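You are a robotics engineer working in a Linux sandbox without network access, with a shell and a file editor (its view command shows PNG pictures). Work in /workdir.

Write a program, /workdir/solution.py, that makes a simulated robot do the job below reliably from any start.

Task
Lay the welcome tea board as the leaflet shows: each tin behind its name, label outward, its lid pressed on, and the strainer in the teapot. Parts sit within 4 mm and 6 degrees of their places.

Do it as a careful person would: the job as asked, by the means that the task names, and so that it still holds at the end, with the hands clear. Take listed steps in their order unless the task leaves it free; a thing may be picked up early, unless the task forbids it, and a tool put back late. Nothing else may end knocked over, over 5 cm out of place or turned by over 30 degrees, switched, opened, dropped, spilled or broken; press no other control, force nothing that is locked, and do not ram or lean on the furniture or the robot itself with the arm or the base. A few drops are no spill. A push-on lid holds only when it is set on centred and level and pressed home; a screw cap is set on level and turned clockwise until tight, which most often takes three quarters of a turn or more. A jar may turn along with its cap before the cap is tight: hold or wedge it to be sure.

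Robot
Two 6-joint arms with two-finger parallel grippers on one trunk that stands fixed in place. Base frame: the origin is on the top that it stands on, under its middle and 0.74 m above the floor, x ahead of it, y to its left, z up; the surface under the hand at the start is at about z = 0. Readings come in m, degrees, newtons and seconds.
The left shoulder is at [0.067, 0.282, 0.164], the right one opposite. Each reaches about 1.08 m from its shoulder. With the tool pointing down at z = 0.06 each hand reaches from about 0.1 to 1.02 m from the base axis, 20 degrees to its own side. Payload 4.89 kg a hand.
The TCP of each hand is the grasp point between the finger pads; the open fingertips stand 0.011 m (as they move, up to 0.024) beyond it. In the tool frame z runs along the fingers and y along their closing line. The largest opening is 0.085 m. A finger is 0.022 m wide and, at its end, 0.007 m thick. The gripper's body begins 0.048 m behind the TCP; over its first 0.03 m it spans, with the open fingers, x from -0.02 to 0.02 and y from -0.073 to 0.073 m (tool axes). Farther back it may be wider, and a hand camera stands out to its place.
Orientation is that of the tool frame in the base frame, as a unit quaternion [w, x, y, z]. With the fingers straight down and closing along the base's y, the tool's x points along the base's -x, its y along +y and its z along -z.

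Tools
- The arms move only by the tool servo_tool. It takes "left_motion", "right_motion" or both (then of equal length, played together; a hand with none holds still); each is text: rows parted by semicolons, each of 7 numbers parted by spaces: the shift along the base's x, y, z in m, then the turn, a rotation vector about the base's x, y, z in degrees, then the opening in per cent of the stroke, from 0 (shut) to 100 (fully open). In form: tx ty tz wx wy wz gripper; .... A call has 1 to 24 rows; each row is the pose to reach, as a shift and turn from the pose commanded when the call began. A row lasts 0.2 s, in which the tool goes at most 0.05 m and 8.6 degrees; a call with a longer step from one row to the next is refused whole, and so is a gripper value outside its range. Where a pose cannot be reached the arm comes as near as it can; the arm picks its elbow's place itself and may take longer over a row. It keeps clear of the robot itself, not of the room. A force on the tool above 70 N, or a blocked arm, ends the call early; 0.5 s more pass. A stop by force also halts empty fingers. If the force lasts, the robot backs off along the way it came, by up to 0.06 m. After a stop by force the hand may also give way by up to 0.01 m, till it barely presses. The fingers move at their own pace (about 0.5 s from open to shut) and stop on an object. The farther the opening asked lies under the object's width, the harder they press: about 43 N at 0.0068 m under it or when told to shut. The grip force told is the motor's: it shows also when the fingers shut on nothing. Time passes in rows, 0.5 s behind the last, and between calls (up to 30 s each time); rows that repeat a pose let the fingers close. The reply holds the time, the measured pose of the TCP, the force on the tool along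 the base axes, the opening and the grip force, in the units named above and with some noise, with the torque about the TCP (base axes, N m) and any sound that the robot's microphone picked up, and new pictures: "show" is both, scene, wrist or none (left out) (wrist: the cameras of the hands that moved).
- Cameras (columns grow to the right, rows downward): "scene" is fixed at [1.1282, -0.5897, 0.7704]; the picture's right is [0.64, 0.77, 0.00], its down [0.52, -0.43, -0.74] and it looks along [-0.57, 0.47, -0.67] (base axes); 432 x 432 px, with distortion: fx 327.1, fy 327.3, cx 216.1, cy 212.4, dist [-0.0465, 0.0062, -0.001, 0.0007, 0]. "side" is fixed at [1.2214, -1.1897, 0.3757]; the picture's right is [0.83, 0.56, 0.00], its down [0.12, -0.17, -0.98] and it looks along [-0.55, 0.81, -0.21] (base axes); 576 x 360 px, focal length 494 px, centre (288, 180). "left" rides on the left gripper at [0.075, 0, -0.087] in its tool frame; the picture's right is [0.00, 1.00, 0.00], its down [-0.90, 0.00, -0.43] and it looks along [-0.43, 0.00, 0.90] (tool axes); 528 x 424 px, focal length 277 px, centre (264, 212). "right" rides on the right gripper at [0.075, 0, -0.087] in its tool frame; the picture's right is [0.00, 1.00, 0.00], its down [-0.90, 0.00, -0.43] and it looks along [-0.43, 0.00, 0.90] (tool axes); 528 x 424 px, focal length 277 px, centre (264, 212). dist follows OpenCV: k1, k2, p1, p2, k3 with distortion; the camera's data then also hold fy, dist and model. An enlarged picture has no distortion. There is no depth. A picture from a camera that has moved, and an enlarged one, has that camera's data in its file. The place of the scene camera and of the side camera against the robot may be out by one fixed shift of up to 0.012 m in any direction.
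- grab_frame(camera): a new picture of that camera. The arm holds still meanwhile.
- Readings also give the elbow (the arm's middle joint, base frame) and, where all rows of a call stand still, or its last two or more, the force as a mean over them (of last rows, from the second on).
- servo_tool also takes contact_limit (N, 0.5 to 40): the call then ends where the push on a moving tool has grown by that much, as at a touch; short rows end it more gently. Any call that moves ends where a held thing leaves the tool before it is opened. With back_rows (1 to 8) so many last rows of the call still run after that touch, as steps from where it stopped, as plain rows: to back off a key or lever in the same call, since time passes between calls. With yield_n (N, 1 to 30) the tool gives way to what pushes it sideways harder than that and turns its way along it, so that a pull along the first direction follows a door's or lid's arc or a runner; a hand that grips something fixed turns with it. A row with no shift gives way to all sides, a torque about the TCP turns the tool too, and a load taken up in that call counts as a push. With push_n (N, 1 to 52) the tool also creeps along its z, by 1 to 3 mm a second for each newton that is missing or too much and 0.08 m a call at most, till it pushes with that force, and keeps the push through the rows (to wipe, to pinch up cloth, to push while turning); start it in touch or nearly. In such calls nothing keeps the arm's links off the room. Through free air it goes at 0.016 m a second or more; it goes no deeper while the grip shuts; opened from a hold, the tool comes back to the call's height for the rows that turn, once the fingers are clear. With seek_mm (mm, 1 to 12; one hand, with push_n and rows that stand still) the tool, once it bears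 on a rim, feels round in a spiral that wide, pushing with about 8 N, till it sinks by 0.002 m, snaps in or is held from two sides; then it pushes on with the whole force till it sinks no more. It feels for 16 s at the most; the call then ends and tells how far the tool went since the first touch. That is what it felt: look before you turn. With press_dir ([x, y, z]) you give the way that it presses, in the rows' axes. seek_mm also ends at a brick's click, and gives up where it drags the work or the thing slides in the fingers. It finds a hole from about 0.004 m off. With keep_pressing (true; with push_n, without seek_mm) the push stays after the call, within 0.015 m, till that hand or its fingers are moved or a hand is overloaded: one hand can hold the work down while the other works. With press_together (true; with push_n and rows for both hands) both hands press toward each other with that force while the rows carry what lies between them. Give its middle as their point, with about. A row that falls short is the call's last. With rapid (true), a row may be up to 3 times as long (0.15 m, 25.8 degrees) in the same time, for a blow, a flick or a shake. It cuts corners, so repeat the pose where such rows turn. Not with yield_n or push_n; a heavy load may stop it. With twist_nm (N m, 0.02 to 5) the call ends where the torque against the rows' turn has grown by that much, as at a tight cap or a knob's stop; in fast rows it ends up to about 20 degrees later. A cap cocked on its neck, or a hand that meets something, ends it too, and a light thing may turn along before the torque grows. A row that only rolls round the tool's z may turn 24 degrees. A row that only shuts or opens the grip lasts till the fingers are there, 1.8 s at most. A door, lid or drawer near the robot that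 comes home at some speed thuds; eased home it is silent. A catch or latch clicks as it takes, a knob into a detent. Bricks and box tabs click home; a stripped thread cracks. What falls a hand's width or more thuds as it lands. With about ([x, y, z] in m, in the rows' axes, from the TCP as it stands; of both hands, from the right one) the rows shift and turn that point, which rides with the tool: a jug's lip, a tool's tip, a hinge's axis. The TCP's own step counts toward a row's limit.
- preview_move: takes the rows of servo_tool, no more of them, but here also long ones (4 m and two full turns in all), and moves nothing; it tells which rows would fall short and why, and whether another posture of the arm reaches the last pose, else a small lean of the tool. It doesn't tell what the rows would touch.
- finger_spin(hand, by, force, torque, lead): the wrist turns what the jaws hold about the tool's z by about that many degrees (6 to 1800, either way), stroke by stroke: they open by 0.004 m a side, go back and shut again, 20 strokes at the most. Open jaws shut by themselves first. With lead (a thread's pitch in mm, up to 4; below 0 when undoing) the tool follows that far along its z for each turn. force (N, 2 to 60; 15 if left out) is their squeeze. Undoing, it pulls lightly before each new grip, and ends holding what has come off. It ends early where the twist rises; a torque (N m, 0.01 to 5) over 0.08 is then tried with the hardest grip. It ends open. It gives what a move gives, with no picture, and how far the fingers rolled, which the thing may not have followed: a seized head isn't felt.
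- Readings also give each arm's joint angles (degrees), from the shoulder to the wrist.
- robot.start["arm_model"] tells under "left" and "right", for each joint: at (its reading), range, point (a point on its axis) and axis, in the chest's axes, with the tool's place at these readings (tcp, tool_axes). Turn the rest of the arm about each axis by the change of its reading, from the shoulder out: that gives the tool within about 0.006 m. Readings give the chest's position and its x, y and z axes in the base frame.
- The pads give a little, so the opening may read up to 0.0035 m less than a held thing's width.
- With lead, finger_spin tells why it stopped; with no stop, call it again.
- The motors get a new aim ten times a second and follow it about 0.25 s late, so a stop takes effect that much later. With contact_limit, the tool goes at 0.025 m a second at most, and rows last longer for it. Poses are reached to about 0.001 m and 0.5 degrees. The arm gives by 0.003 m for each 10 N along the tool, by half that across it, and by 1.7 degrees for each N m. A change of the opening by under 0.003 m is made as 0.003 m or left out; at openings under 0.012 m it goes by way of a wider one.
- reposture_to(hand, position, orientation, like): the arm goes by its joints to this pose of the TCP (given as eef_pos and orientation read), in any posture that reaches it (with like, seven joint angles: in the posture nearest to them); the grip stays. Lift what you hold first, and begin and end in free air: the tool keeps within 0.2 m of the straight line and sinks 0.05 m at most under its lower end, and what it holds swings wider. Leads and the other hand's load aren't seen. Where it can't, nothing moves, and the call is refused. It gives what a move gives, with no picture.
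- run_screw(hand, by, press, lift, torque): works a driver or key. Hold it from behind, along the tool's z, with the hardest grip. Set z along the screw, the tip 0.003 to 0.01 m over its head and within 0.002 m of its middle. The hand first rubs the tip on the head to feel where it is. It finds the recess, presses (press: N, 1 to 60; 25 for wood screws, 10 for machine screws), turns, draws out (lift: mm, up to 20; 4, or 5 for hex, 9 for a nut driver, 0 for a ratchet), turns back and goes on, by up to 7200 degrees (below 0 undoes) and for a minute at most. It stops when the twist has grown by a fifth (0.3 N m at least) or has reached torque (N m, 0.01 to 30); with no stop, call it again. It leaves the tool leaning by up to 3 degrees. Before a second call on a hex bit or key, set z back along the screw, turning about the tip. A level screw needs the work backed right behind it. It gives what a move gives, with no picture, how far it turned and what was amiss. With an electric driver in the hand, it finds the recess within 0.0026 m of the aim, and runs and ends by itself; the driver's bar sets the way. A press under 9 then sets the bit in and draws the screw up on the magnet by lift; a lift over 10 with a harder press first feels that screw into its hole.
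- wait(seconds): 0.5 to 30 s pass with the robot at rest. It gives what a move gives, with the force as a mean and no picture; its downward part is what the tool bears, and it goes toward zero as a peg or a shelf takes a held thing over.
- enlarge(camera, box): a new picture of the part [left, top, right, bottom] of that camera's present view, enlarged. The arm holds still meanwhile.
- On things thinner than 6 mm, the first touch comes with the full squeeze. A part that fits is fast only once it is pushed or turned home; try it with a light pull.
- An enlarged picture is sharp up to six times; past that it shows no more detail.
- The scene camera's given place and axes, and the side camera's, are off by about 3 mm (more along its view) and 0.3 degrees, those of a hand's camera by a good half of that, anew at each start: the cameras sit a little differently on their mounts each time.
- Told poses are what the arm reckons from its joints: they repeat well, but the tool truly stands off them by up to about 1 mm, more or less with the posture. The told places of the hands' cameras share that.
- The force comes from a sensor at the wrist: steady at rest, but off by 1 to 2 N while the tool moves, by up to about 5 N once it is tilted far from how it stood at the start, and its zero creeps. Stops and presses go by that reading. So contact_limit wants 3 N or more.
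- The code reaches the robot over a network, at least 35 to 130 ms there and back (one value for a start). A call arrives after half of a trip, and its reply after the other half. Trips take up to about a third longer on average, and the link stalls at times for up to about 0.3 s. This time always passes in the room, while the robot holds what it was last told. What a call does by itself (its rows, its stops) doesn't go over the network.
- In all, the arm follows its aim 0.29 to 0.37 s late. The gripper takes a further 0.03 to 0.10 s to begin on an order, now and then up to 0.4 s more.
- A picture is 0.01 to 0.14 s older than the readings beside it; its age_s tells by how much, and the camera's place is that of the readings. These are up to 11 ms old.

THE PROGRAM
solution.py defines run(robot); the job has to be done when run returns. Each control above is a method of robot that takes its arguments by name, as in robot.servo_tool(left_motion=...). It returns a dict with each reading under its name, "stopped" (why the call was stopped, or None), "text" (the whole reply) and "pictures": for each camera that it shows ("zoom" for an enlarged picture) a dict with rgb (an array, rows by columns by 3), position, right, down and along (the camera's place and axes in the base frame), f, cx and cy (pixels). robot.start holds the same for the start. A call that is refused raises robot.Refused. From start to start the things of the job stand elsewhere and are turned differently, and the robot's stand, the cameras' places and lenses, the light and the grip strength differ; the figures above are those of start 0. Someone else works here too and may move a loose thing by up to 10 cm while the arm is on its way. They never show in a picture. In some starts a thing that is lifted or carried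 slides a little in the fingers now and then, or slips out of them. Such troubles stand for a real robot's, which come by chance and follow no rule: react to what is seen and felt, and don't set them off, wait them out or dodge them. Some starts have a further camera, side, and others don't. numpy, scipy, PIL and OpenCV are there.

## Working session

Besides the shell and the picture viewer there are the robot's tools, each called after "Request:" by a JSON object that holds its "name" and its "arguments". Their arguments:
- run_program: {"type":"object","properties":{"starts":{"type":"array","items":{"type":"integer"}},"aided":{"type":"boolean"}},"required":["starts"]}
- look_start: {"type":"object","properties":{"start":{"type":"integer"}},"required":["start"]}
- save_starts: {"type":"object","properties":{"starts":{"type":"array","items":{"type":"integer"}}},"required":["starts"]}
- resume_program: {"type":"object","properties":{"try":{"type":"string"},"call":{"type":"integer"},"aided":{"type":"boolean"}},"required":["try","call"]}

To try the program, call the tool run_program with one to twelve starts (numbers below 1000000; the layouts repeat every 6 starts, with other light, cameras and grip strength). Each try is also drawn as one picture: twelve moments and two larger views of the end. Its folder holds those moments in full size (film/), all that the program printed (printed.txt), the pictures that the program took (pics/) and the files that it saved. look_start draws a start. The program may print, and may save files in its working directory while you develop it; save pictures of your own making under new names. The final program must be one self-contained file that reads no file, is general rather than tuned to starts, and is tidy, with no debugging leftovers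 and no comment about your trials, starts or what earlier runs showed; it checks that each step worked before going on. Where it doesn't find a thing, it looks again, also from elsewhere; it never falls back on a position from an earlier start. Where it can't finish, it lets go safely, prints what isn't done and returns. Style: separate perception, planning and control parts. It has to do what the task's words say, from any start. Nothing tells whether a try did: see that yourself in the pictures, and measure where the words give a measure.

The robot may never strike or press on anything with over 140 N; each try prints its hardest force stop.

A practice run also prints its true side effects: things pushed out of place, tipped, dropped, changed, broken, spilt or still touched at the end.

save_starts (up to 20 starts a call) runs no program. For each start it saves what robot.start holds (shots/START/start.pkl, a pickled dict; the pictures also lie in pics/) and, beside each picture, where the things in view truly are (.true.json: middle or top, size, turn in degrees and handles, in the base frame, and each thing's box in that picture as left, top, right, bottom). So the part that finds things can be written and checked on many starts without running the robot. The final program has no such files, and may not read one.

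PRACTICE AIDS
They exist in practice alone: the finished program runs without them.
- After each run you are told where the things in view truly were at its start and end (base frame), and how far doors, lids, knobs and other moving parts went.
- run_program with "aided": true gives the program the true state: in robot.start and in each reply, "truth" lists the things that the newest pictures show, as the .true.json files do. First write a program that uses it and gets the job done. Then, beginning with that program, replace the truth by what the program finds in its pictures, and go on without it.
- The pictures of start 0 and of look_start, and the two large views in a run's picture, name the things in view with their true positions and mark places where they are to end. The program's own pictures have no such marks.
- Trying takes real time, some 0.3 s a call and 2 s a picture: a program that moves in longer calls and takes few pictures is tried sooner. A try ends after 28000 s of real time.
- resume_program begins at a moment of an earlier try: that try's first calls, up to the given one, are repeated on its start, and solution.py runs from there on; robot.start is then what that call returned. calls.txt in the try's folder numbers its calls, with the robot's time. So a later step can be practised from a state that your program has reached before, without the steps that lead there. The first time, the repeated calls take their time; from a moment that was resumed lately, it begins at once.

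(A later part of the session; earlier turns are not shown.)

```bash
cd /workdir; sed -n 120,620p solution.py
```

```text
def cylinder(radius, bottom, top):
    return box((-radius, radius), (-radius, radius), (bottom, top), radius)


def distance_to(blocks, points):
    """The distance from each point to the nearest block; negative inside one."""
    nearest = np.full(np.shape(points)[:-1], np.inf)
    for block in blocks:
        nearest = np.minimum(nearest, block.distance(points))
    return nearest


def circle(radius, z, count=40, x=0.0, y=0.0):
    """Points on a level circle, and the tangents there."""
    angles = (np.arange(count) + 0.5) * 2 * np.pi / count
    cos, sin = np.cos(angles), np.sin(angles)
    return np.c_[x + radius * cos, y + radius * sin, np.full(count, z)], np.c_[-sin, cos, 0 * cos]


def line(a, b, count):
    """Points on a straight line, and the tangents there."""
    a, b = np.array(a, float), np.array(b, float)
    along = (np.arange(count)[:, None] + 0.5) / count
    return a + (b - a) * along, np.tile(unit(b - a), (count, 1))


def rectangle(x, y, z, half_x, half_y, spacing, corner=0.0):
    """Points on the straight sides of a level rectangle, and the tangents there."""
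    dx, dy = half_x - corner, half_y - corner
    sides = []
    for s in (-1, 1):
        sides.append(line((x + s * half_x, y - dy, z), (x + s * half_x, y + dy, z),
                          math.ceil(2 * dy / spacing)))
        sides.append(line((x - dx, y + s * half_y, z), (x + dx, y + s * half_y, z),
                          math.ceil(2 * dx / spacing)))
    return joined(sides)


def square_around(centre, half_x, half_y, heights=(0,)):
    return centre + np.array([(i * half_x, j * half_y, z)
                              for i in (-1, 1) for j in (-1, 1) for z in heights])


def joined(curves):
    return tuple(np.vstack([np.zeros((0, 3))] + [curve[i] for curve in curves]) for i in (0, 1))


# ======================================================================================
# Catalogue: the robot's measures, the shapes of the things and the leaflet's steps
# ======================================================================================

SIDES = {'left': 1, 'right': -1}
FULL_GAP = 85.0
POINTING_DOWN = np.diag([-1.0, 1.0, -1.0])
CAMERA_IN_TOOL = Pose((75, 0, -87), turn(y=-25.55) @ turn(z=90))
CAMERA_FOCAL, CAMERA_SIZE = 277.1, np.array([528, 424])


def attitude(yaw, pitch=0.0):
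    """Fingers down and closing level; pitch leans the hand away from its camera."""
    return turn(z=yaw) @ turn(y=pitch) @ POINTING_DOWN


def fingertip(gap):
    """How far the fingertips stand beyond the TCP; the fingers swing on 57 mm links."""
    return 11 + 53 * (math.sqrt(1 - ((gap / 2 - 5.1) / 57) ** 2) - 0.755)


def finger_blocks(gap):
    """The pad, its backing and the two links of each finger, in the tool frame."""
    def link(start, end, half_width, half_thickness):
        dy, dz = np.subtract(end, start)
        middle = Pose((0, *np.add(start, end) / 2), turn(x=math.degrees(math.atan2(-dy, dz))))
        return Block(middle, np.array([half_width, half_thickness, math.hypot(dy, dz) / 2 + 4]))

    tip, inner = fingertip(gap), gap / 2
    blocks = []
    for s in (-1, 1):
        blocks += [box((-11, 11), (s * inner, s * (inner + 7)), (tip - 38, tip)),
                   box((-8, 8), (s * inner, s * (inner + 14)), (tip - 46, tip - 6)),
                   link((s * (inner + 12), tip - 46), (s * (46 + gap / 5), -62), 14, 10),
                   link((s * (inner + 8), tip - 44), (s * 13, -77), 20, 6)]
    return blocks


HAND_BODY = [box((-20, 20), (-73, 73), (-78, -48)), cylinder(44, -280, -78),
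             box((40, 100), (-25, 25), (-120, -78))]


class Shape:
    """A rigid thing: a turned profile of (radius, height), straight edges, rounded rods.

    sharp lists the profile's corners that show as rings from any side. bulk is the room that
    the thing takes up, and patch holds points at which its paint shows. The outline repeats
    after a turn by period; that is 0 for a round thing. twist is how far it may turn unnoticed.
    stages are the tilts at which it can be let go while it is being turned upright.
    """

    def __init__(self, bulk, profile=(), sharp=(), edges=(), rods=(), solid=(), patch=None,
                 paint=None, period=0, stages=(90, 180)):
        self.bulk, self.patch, self.paint, self.stages = bulk, patch, paint, stages
        self.period, self.twist = period, period / 24
        self.profile, self.sharp = np.array(profile, float).reshape(-1, 2), sharp
        self.edges, self.rods, self.solid = joined(edges), rods, solid
        self.height = max(block.pose.p[2] + block.half[2] for block in bulk)
        self.middle = np.array([0, 0, self.height / 2])
        self.section = np.zeros((640, 240), np.uint8)
        if len(profile):
            closed = np.vstack([self.profile, (-1, profile[-1][1]), (-1, profile[0][1])])
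            cv2.fillPoly(self.section, [np.round(closed * 4 + (0, 8)).astype(np.int32)], 1)
            self.section = cv2.erode(self.section, np.ones((3, 3)))

    def skin(self):
        return np.vstack([block.skin(10) for block in self.bulk])

    def blocks_at(self, pose):
        return [block.carried_by(pose) for block in self.bulk]

    def resting(self, R, spot):
        """The pose in which the thing, turned by R, rests with its middle over a spot."""
        pose = Pose(spot - R @ self.middle, R)
        return pose.raised(spot[2] - pose(self.skin)[:, 2].min())

    def tumbles(self):
        """A grid of the orientations, other than upright, in which the thing may come to rest.

        A spoon is taken to lie with its hollow up.
        """
        step = min(15, 800 / self.height)
        rolls = range(0, self.period, 30) if self.period and len(self.profile) else [0]
        for tilt in range(15, 181, 15):
            count = max(1, round(360 * math.sin(math.radians(tilt)) / step))
            for azimuth, roll in itertools.product(np.arange(count) * 360 / count, rolls):
                yield turn(z=azimuth) @ turn(y=-tilt) @ turn(z=roll)

    def contains(self, points):
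        rows = np.clip(points[..., 2] * 4 + 8.5, 0, 639).astype(int)
        columns = np.clip(np.hypot(points[..., 0], points[..., 1]) * 4 + 0.5, 0, 239).astype(int)
        return (self.section[rows, columns] > 0) | (distance_to(self.solid, points) < -0.2)

    def in_sight(self, points, eye):
        depths = np.r_[0.8, 1.5, 2.5, 4:20:2, 20:130:6]
        rays = points[:, None] + unit(eye - points)[:, None] * depths[:, None]
        return ~self.contains(rays).any(1)

    def outline(self, eye):
        """The edge points that an eye sees, and their tangents, in the thing's own frame."""
        curves = [self.edges] + self._rings(eye) + self._flanks(eye)
        for a, b, radius in self.rods:
            points, tangents = line(a, b, math.ceil(math.dist(a, b) / 4))
            across = unit(np.cross(tangents, eye - points)) * radius
            for edge in (points + across, points - across):
                free = ~self.contains(edge - 3 * unit(eye - edge))
                curves.append((edge[free], tangents[free]))
        points, tangents = joined(curves)
        seen = self.in_sight(points, eye)
        return points[seen], tangents[seen]

    def _rings(self, eye):
        rings = []
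        for i, (radius, z) in enumerate(self.profile):
            points, tangents = circle(radius, z, 16 + round(radius))
            if i in self.sharp:
                rings.append((points, tangents))
            elif 0 < i < len(self.profile) - 1:
                sight = eye - points
                outward = (sight[:, :2] * points[:, :2]).sum(1) / radius
                below, above = (dz * outward - dr * sight[:, 2]
                                for dr, dz in np.diff(self.profile[i - 1:i + 2], axis=0))
                rings.append((points[below * above < 0], tangents[below * above < 0]))
        return rings

    def _flanks(self, eye):
        flanks = []
        for (r0, z0), (r1, z1) in zip(self.profile, self.profile[1:]):
            if z1 - z0 < 3:
                continue
            slope = (r1 - r0) / (z1 - z0)
            cos = (r0 + slope * (eye[2] - z0)) / (math.hypot(eye[0], eye[1]) + 1e-9)
            if abs(cos) >= 1:
                continue
            for s in (-1, 1):
                angle = math.atan2(eye[1], eye[0]) + s * math.acos(cos)
                x, y = math.cos(angle), math.sin(angle)
                flanks.append(line((r0 * x, r0 * y, z0), (r1 * x, r1 * y, z1),
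                                   math.ceil((z1 - z0) / 4)))
        return flanks


def chain(points, radius):
    return [(a, b, radius) for a, b in zip(points, points[1:])]


def box_edges(half_x, half_y, bottom, top, spacing):
    uprights = [line((x, y, bottom), (x, y, top), math.ceil((top - bottom) / spacing))
                for x in (-half_x, half_x) for y in (-half_y, half_y)]
    return uprights + [rectangle(0, 0, z, half_x, half_y, spacing) for z in (bottom, top)]


def tin_shape(paint):
    half, shoulder, rounding = 24.0, 60.0, 3.6
    core, low, high = half - rounding, rounding, shoulder - rounding
    flat = half - 0.4 * rounding
    corners = [(core, core), (core, -core), (-core, -core), (-core, core), (core, core)]
    rods = [((x, y, low), (x, y, high), rounding) for x, y in corners[:4]]
    for z in (low, high):
        rods += chain([(x, y, z) for x, y in corners], rounding)
    return Shape(
        bulk=[box((-half, half), (-half, half), (0, shoulder), rounding),
              cylinder(17, shoulder, 69)],
        profile=[(16.5, shoulder), (16.5, 67.5), (15, 69)], sharp=(1, 2), rods=rods,
        solid=[box((-half, half), (-half, half), (low, high), rounding),
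               box((-flat, flat), (-flat, flat), (0.5, shoulder - 0.5), rounding)],
        patch=rectangle(0, 0, shoulder - 3, 20, 20, 8)[0], paint=paint, period=90)


class SpoonShape(Shape):
    """A flat handle with an oval bowl at its top."""
    BOWL_CENTRE, BOWL_RADII = np.array([0, 0, 94]), np.array([2.5, 11.5, 18])

    def __init__(self):
        edges = [line((x, y, 3), (x, y, 72), 16) for x in (-1.2, 1.2) for y in (-4.4, 4.4)]
        edges += [line((-1, y, 0), (1, y, 0), 8) for y in (-2.8, 2.8)]
        super().__init__(
            bulk=[box((-2, 2), (-5, 5), (0, 74)), box((-4, 4), (-12, 12), (74, 112))], edges=edges,
            solid=[box((-1.2, 1.2), (-4.4, 4.4), (3, 74)), box((-1.2, 1.2), (-2.8, 2.8), (0, 3))],
            period=180)

    def contains(self, points):
        in_bowl = np.linalg.norm((points - self.BOWL_CENTRE) / self.BOWL_RADII, axis=-1) < 0.95
        return in_bowl | super().contains(points)

    def _rings(self, eye):
        sight = unit((eye - self.BOWL_CENTRE) / self.BOWL_RADII)
        stretch = np.linalg.svd(sight[None])[2][[1, 2, 0]] * self.BOWL_RADII
        points, tangents = circle(1, 0, 40)
        return [(points @ stretch + self.BOWL_CENTRE, unit(tangents @ stretch))]


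def knob_lid_shape(radius, plug, paint):
    return Shape(
        bulk=[cylinder(radius, 0, 10), cylinder(9, 10, 31)],
        profile=[(plug - 2, 0), (plug, 2), (plug, 7), (radius, 7), (radius, 9), (4.8, 13.3),
                 (4.8, 17.5), (8.8, 18.5), (8.8, 28.3), (6, 31)], sharp=(4, 8, 9),
        patch=circle(radius - 6, 10, 20)[0], paint=paint, stages=(50, 130))


BOTTLE = Shape(
    bulk=[cylinder(25, 0, 105), cylinder(17, 105, 140)],
    profile=[(22, 0), (25, 3), (25.2, 29), (25.2, 33), (25.2, 66), (25.2, 70), (24.8, 88),
             (21, 100), (10, 120), (13.7, 122), (13.7, 139), (13.2, 140)], sharp=(2, 3, 4, 5, 11),
    patch=circle(8, 134, 12)[0], paint='blue')
TINS = {paint: tin_shape(paint) for paint in ('green', 'red', 'blue')}
TIN_LID = Shape(
    bulk=[cylinder(20, 0, 14)], profile=[(17.8, 11), (17.8, 0), (20, 0), (20, 12.4), (18.5, 14)],
    sharp=range(5), patch=circle(11, 11, 16)[0], paint='gold')
TEAPOT = Shape(
    bulk=[cylinder(47, 0, 62), cylinder(39, 62, 70), cylinder(28, 70, 82),
          box((-5, 5), (-81, -40), (24, 66)), box((-6, 6), (40, 77), (32, 75))],
    profile=[(32, 0), (33.7, 2), (33.7, 14), (43, 26), (47, 32.5), (46.5, 51), (42.5, 60.5),
             (27, 74.5), (27, 82), (23.7, 81.8), (23.7, 74), (42, 48), (30, 4)], sharp=(7, 8, 9),
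    rods=chain([(0, -44, 58), (0, -65, 61), (0, -73, 57), (0, -76, 48), (0, -76, 38), (0, -72, 31),
                (0, -64, 29.5), (0, -46, 29.5)], 4.6)
    + chain([(0, 47, 39), (0, 63, 48), (0, 71.5, 72.5)], 5.4),
    patch=circle(36, 67, 24)[0], paint='teal', period=360)
STRAINER = Shape(
    bulk=[cylinder(23, 0, 41), cylinder(29, 41, 51)],
    profile=[(18.5, 0), (22.8, 4.5), (22.8, 41), (29, 41), (29, 51), (21, 51), (20, 50), (20, 4)],
    sharp=(3, 4, 5, 6), patch=circle(25, 48, 20)[0], paint='pale')
JAR = Shape(
    bulk=[cylinder(25, 0, 46)],
    profile=[(23.5, 0), (25, 1.5), (25, 46), (22, 45.6), (22, 4)], sharp=(2, 3),
    patch=circle(23.5, 42, 20)[0], paint='gold')
CUP = Shape(
    bulk=[cylinder(27.5, 0, 52)],
    profile=[(19.5, 0), (21, 1.5), (21, 12.5), (27.5, 25), (27.5, 51.7), (24.6, 51.7), (24.6, 26),
             (18, 14), (18, 4)], sharp=(4, 5), patch=circle(26, 48, 20)[0], paint='pale')
JAR_LID = knob_lid_shape(25, 21, 'gold')
TEAPOT_LID = knob_lid_shape(28, 19, 'teal')
SPOON = SpoonShape()
SPOON_HOLDER = Shape(
    bulk=[box((-12, 12), (-50, 50), (0, 31.5))], solid=[box((-12, 12), (-50, 50), (0, 31.5))],
    edges=box_edges(12, 50, 0, 31.5, 5) + [rectangle(0, y, 31.5, 3.4, 6.7, 3) for y in (-32, 32)],
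    patch=rectangle(0, 0, 31.5, 8, 20, 6)[0], paint='wood', period=180)
HOLDER_SLOTS = [Pose((0, y, 2)) for y in (-32, 32)]
TIN_LABEL = np.array([(24, y, z) for y in range(-16, 17, 4) for z in range(18, 43, 4)], float)

TABLE_TOP, TRAY_FLOOR, TRAY_RIM = 0.0, 6.0, 13.0
TRAY_AREA = box((-156, 156), (-116, 116), (-500, 500), 12)
TRAY = Shape(
    bulk=[box((s * 149, s * 156), (-116, 116), (0, TRAY_RIM)) for s in (-1, 1)]
    + [box((-156, 156), (s * 109, s * 116), (0, TRAY_RIM)) for s in (-1, 1)],
    edges=[rectangle(0, 0, 12, 155, 115, 8, 14)], period=180)

# The board's frame: x toward the guest, y along the board, the origin under its middle.
BOARD_TOP, RECESS_FLOOR, CHAMFER = 22.0, 10.0, 1.5
BOTTLE_PLACES = [(-80, -75), (-80, -155)]
TIN_PLACES = [(-80, 20), (-80, 90), (-80, 160)]
TEAPOT_PLACE, JAR_PLACE = (60, -110), (78, 160)
CUP_PLACES = [(78, 25), (78, 92)]
SPOON_PLACES = [(12, 125), (12, 55)]
NAME_PLATE_X, REST_TOP, SLOT_FLOOR = -42, 54.0, 24.0


class BoardShape(Shape):
    """The board with its recesses, name plates and spoon rest."""

    def __init__(self):
        rounds = [(*place, 25.8) for place in BOTTLE_PLACES + [JAR_PLACE]]
        rounds += [(*place, 21.9) for place in CUP_PLACES] + [(*TEAPOT_PLACE, 34.6)]
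        levels = [(BOARD_TOP, CHAMFER), (BOARD_TOP - CHAMFER, 0), (RECESS_FLOOR, 0)]
        edges = [rectangle(0, 0, BOARD_TOP, 125, 200, 10, 5)]
        self.hollows = []
        for z, wider in levels:
            edges += [circle(r + wider, z, 24, x, y) for x, y, r in rounds]
            edges += [rectangle(x, y, z, 24.7 + wider, 24.7 + wider, 9, 4) for x, y in TIN_PLACES]
        for x, y, r, corner in ([(x, y, r, r) for x, y, r in rounds]
                                + [(x, y, 24.7, 0) for x, y in TIN_PLACES]):
            self.hollows.append(box((x - r, x + r), (y - r, y + r), (0, 50), corner))
        edges += [rectangle(NAME_PLATE_X, y, BOARD_TOP + 0.2, 6.9, 25.9, 7, 1)
                  for _, y in TIN_PLACES]
        edges += [rectangle(12, 90, REST_TOP, 12, 50, 6, 1)]
        edges += [rectangle(x, y, REST_TOP, 3.6, 6.7, 4, 1) for x, y in SPOON_PLACES]
        rest = box((0, 24), (40, 140), (BOARD_TOP, REST_TOP))
        super().__init__(bulk=[box((-125, 125), (-200, 200), (0, BOARD_TOP)), rest], edges=edges,
                         solid=[rest], patch=rectangle(0, 0, BOARD_TOP, 117, 192, 30)[0],
                         paint='wood', period=360)

    def contains(self, points):
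        inside = super().contains(points)
        low = points[..., 2] < BOARD_TOP - 0.2
        flare = np.clip(points[low][:, 2] - BOARD_TOP + CHAMFER, 0, None)
        inside[low] = distance_to(self.hollows, points[low]) > flare + 0.1
        return inside


BOARD = BoardShape()

# The leaflet stands loose behind the board and leans on a prop; its origin is under its low edge.
CARD = Pose((0, 0, 2), turn(y=-30))
CARD_HALF_WIDTH, CARD_HEIGHT = 212.5, 302.0
CARD_CORNERS = CARD([(0, -CARD_HALF_WIDTH, 0), (0, CARD_HALF_WIDTH, 0),
                     (0, CARD_HALF_WIDTH, CARD_HEIGHT), (0, -CARD_HALF_WIDTH, CARD_HEIGHT)])
LEAFLET = Shape(
    bulk=[box((-3, 0), (-CARD_HALF_WIDTH, CARD_HALF_WIDTH), (0, CARD_HEIGHT)).carried_by(CARD),
          box((-2, 2), (-130, 130), (0, 227)).carried_by(Pose((-187, 0, 0), turn(y=15))),
          box((-188, 0), (-CARD_HALF_WIDTH, CARD_HALF_WIDTH), (0, 6))],
    edges=[line(CARD_CORNERS[i - 1], CARD_CORNERS[i], 30) for i in range(4)], period=360)

# The furniture of the work place.
TABLE = box((-500, 715), (-1000, 538), (-100, TABLE_TOP))
SIDE_WALL = box((-500, 1500), (538, 900), (-100, 1500))
PILLAR = box((-500, 224), (-1000, -610), (-100, 1500))
BACK_WALL = box((-600, -235), (-1000, 900), (-100, 1500))
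RACKS = box((310, 600), (-1000, -660), (TABLE_TOP, 130))
WALLS = [SIDE_WALL, PILLAR, BACK_WALL]
ARM_FEET = [cylinder(70, TABLE_TOP, 235).carried_by(Pose((60, y, 0))) for y in (-420, 420)]


@dataclass(frozen=True, eq=False)
class Grip:
    """A way to hold a shape.

    width is the gap of the pads on it, tips the fingertips' height above its base and slack the
    room on each side of the open fingers. yaws lists the hand's yaws against the shape. Pads on
    flat faces square the shape up. weight is the most that the shape weighs, in N.
    """
    shape: Shape
    width: float
    tips: float
    slack: float
    yaws: tuple = tuple(range(0, 360, 15))
    flat: bool = False
    weight: float = 0.8

    @property
    def opening(self):
        return self.width + 2 * self.slack

    @property
    def overlap(self):
        """How far the shape may slide down before it leaves the fingers."""
        return self.shape.height - self.tips

    @property
    def twist(self):
        """How far the shape may turn in the fingers."""
        return 0 if self.flat else self.shape.twist


TIN_NAMES = {'green': 'sencha tin', 'red': 'breakfast tin', 'blue': 'jasmine tin'}
GRIPS = {
    'bottle': Grip(BOTTLE, 27.4, 118, 10, weight=3),
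    **{TIN_NAMES[paint]: Grip(shape, 48, 30, 6, (0, 90, 180, 270), flat=True)
       for paint, shape in TINS.items()},
    'tin lid': Grip(TIN_LID, 40, 5, 4),
    'teapot': Grip(TEAPOT, 54, 74.5, 7, (90, 270), weight=3.5),
    'strainer': Grip(STRAINER, 58, 38, 7),
    'cup': Grip(CUP, 55, 35, 6),
    'sugar jar': Grip(JAR, 50, 26, 6),
    'jar lid': Grip(JAR_LID, 17.6, 15.5, 8),
    'teapot lid': Grip(TEAPOT_LID, 17.6, 15.5, 8),
    'spoon': Grip(SPOON, 4.5, 62, 9, (90, 270), flat=True, weight=0.2)}
GRIPS_WHEN_FALLEN = {
    'bottle': [Grip(BOTTLE, 50, 52, 7, weight=3), GRIPS['bottle']],
    'jar lid': [GRIPS['jar lid'], Grip(JAR_LID, 50, -7, 5)],
    'teapot lid': [GRIPS['teapot lid'], Grip(TEAPOT_LID, 56, -7, 5)],
    'spoon': [Grip(SPOON, width, tips, 4, (0, 180), flat=True, weight=0.2)
              for width, tips in ((8.8, 36), (8.8, 15), (8.8, -5), (23, 72))]}


@dataclass(eq=False)
class Thing:
    """Something on the table. seat is its pose on the thing that carries it, None if unknown."""
    name: str
    shape: Shape
    seat: Pose = None
    carrier: 'Thing' = None
    last_seen: np.ndarray = None

    @property
    def pose(self):
        return self.carrier.pose @ self.seat if self.carrier else self.seat

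    @property
    def middle(self):
        return self.pose(self.shape.middle)

    def seen_at(self, pose):
        self.seat = self.carrier.pose.inverse() @ pose if self.carrier else pose

    def put(self, pose, carrier=None):
        self.carrier = carrier
        self.seen_at(pose)

    def blocks(self):
        return self.shape.blocks_at(self.pose) if self.seat else []

    def corners(self, margin):
        """Points that enclose the thing with a margin."""
        return np.vstack([Block(block.pose, block.half + margin).skin(1000)
                          for block in self.blocks()])


@dataclass(eq=False)
class Part(Thing):
    """A part to be laid at place on support. It sinks in by entry, and may have to snap on."""
    support: Thing = None
    place: Pose = None
    entry: float = 0.0
    snaps: bool = False
    snapped: bool = False
    label_seen: bool = False
    tried_grasps: tuple = ()

    @property
    def goal(self):
        return self.support.pose @ self.place

    @property
    def fallen(self):
        return self.pose.tilt > 40

    @property
    def grips(self):
        usual = [GRIPS[self.name]]
        return GRIPS_WHEN_FALLEN.get(self.name, usual) if self.fallen else usual

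    @property
    def facing_known(self):
        return self.label_seen or self.shape not in TINS.values()

    @property
    def spins(self):
        """The turns about its axis that leave the part as good in its place."""
        return (0,) if self.shape.period else range(0, 360, 15)

    @property
    def in_place(self):
        if not (self.seat and self.support.seat and self.facing_known):
            return False
        off = self.goal.inverse() @ self.pose
        yaw = abs(off.yaw) if self.shape.period else 0
        return np.linalg.norm(off.p) < 4 and max(off.tilt, yaw) < 6

    @property
    def laid(self):
        return self.in_place and (self.snapped or not self.snaps)


def leaflet_steps(board, plate_paints):
    """The parts in the leaflet's order; plate_paints tells which name stands before each tin."""
    def part(name, support, place, entry, snaps=False):
        return Part(name, GRIPS[name].shape, support=support, place=Pose(place), entry=entry,
                    snaps=snaps)

    def in_recess(name, place):
        return part(name, board, (*place, RECESS_FLOOR), BOARD_TOP - RECESS_FLOOR)
```

```bash
kill 12789; sleep 1; ps -p 12789 | tail -n +2 | wc -l; cd /workdir; md5sum solution.py; cp solution.py my/final_v10.py
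```

```text
1
594ed197ba46b68127c990724970a086  solution.py
```

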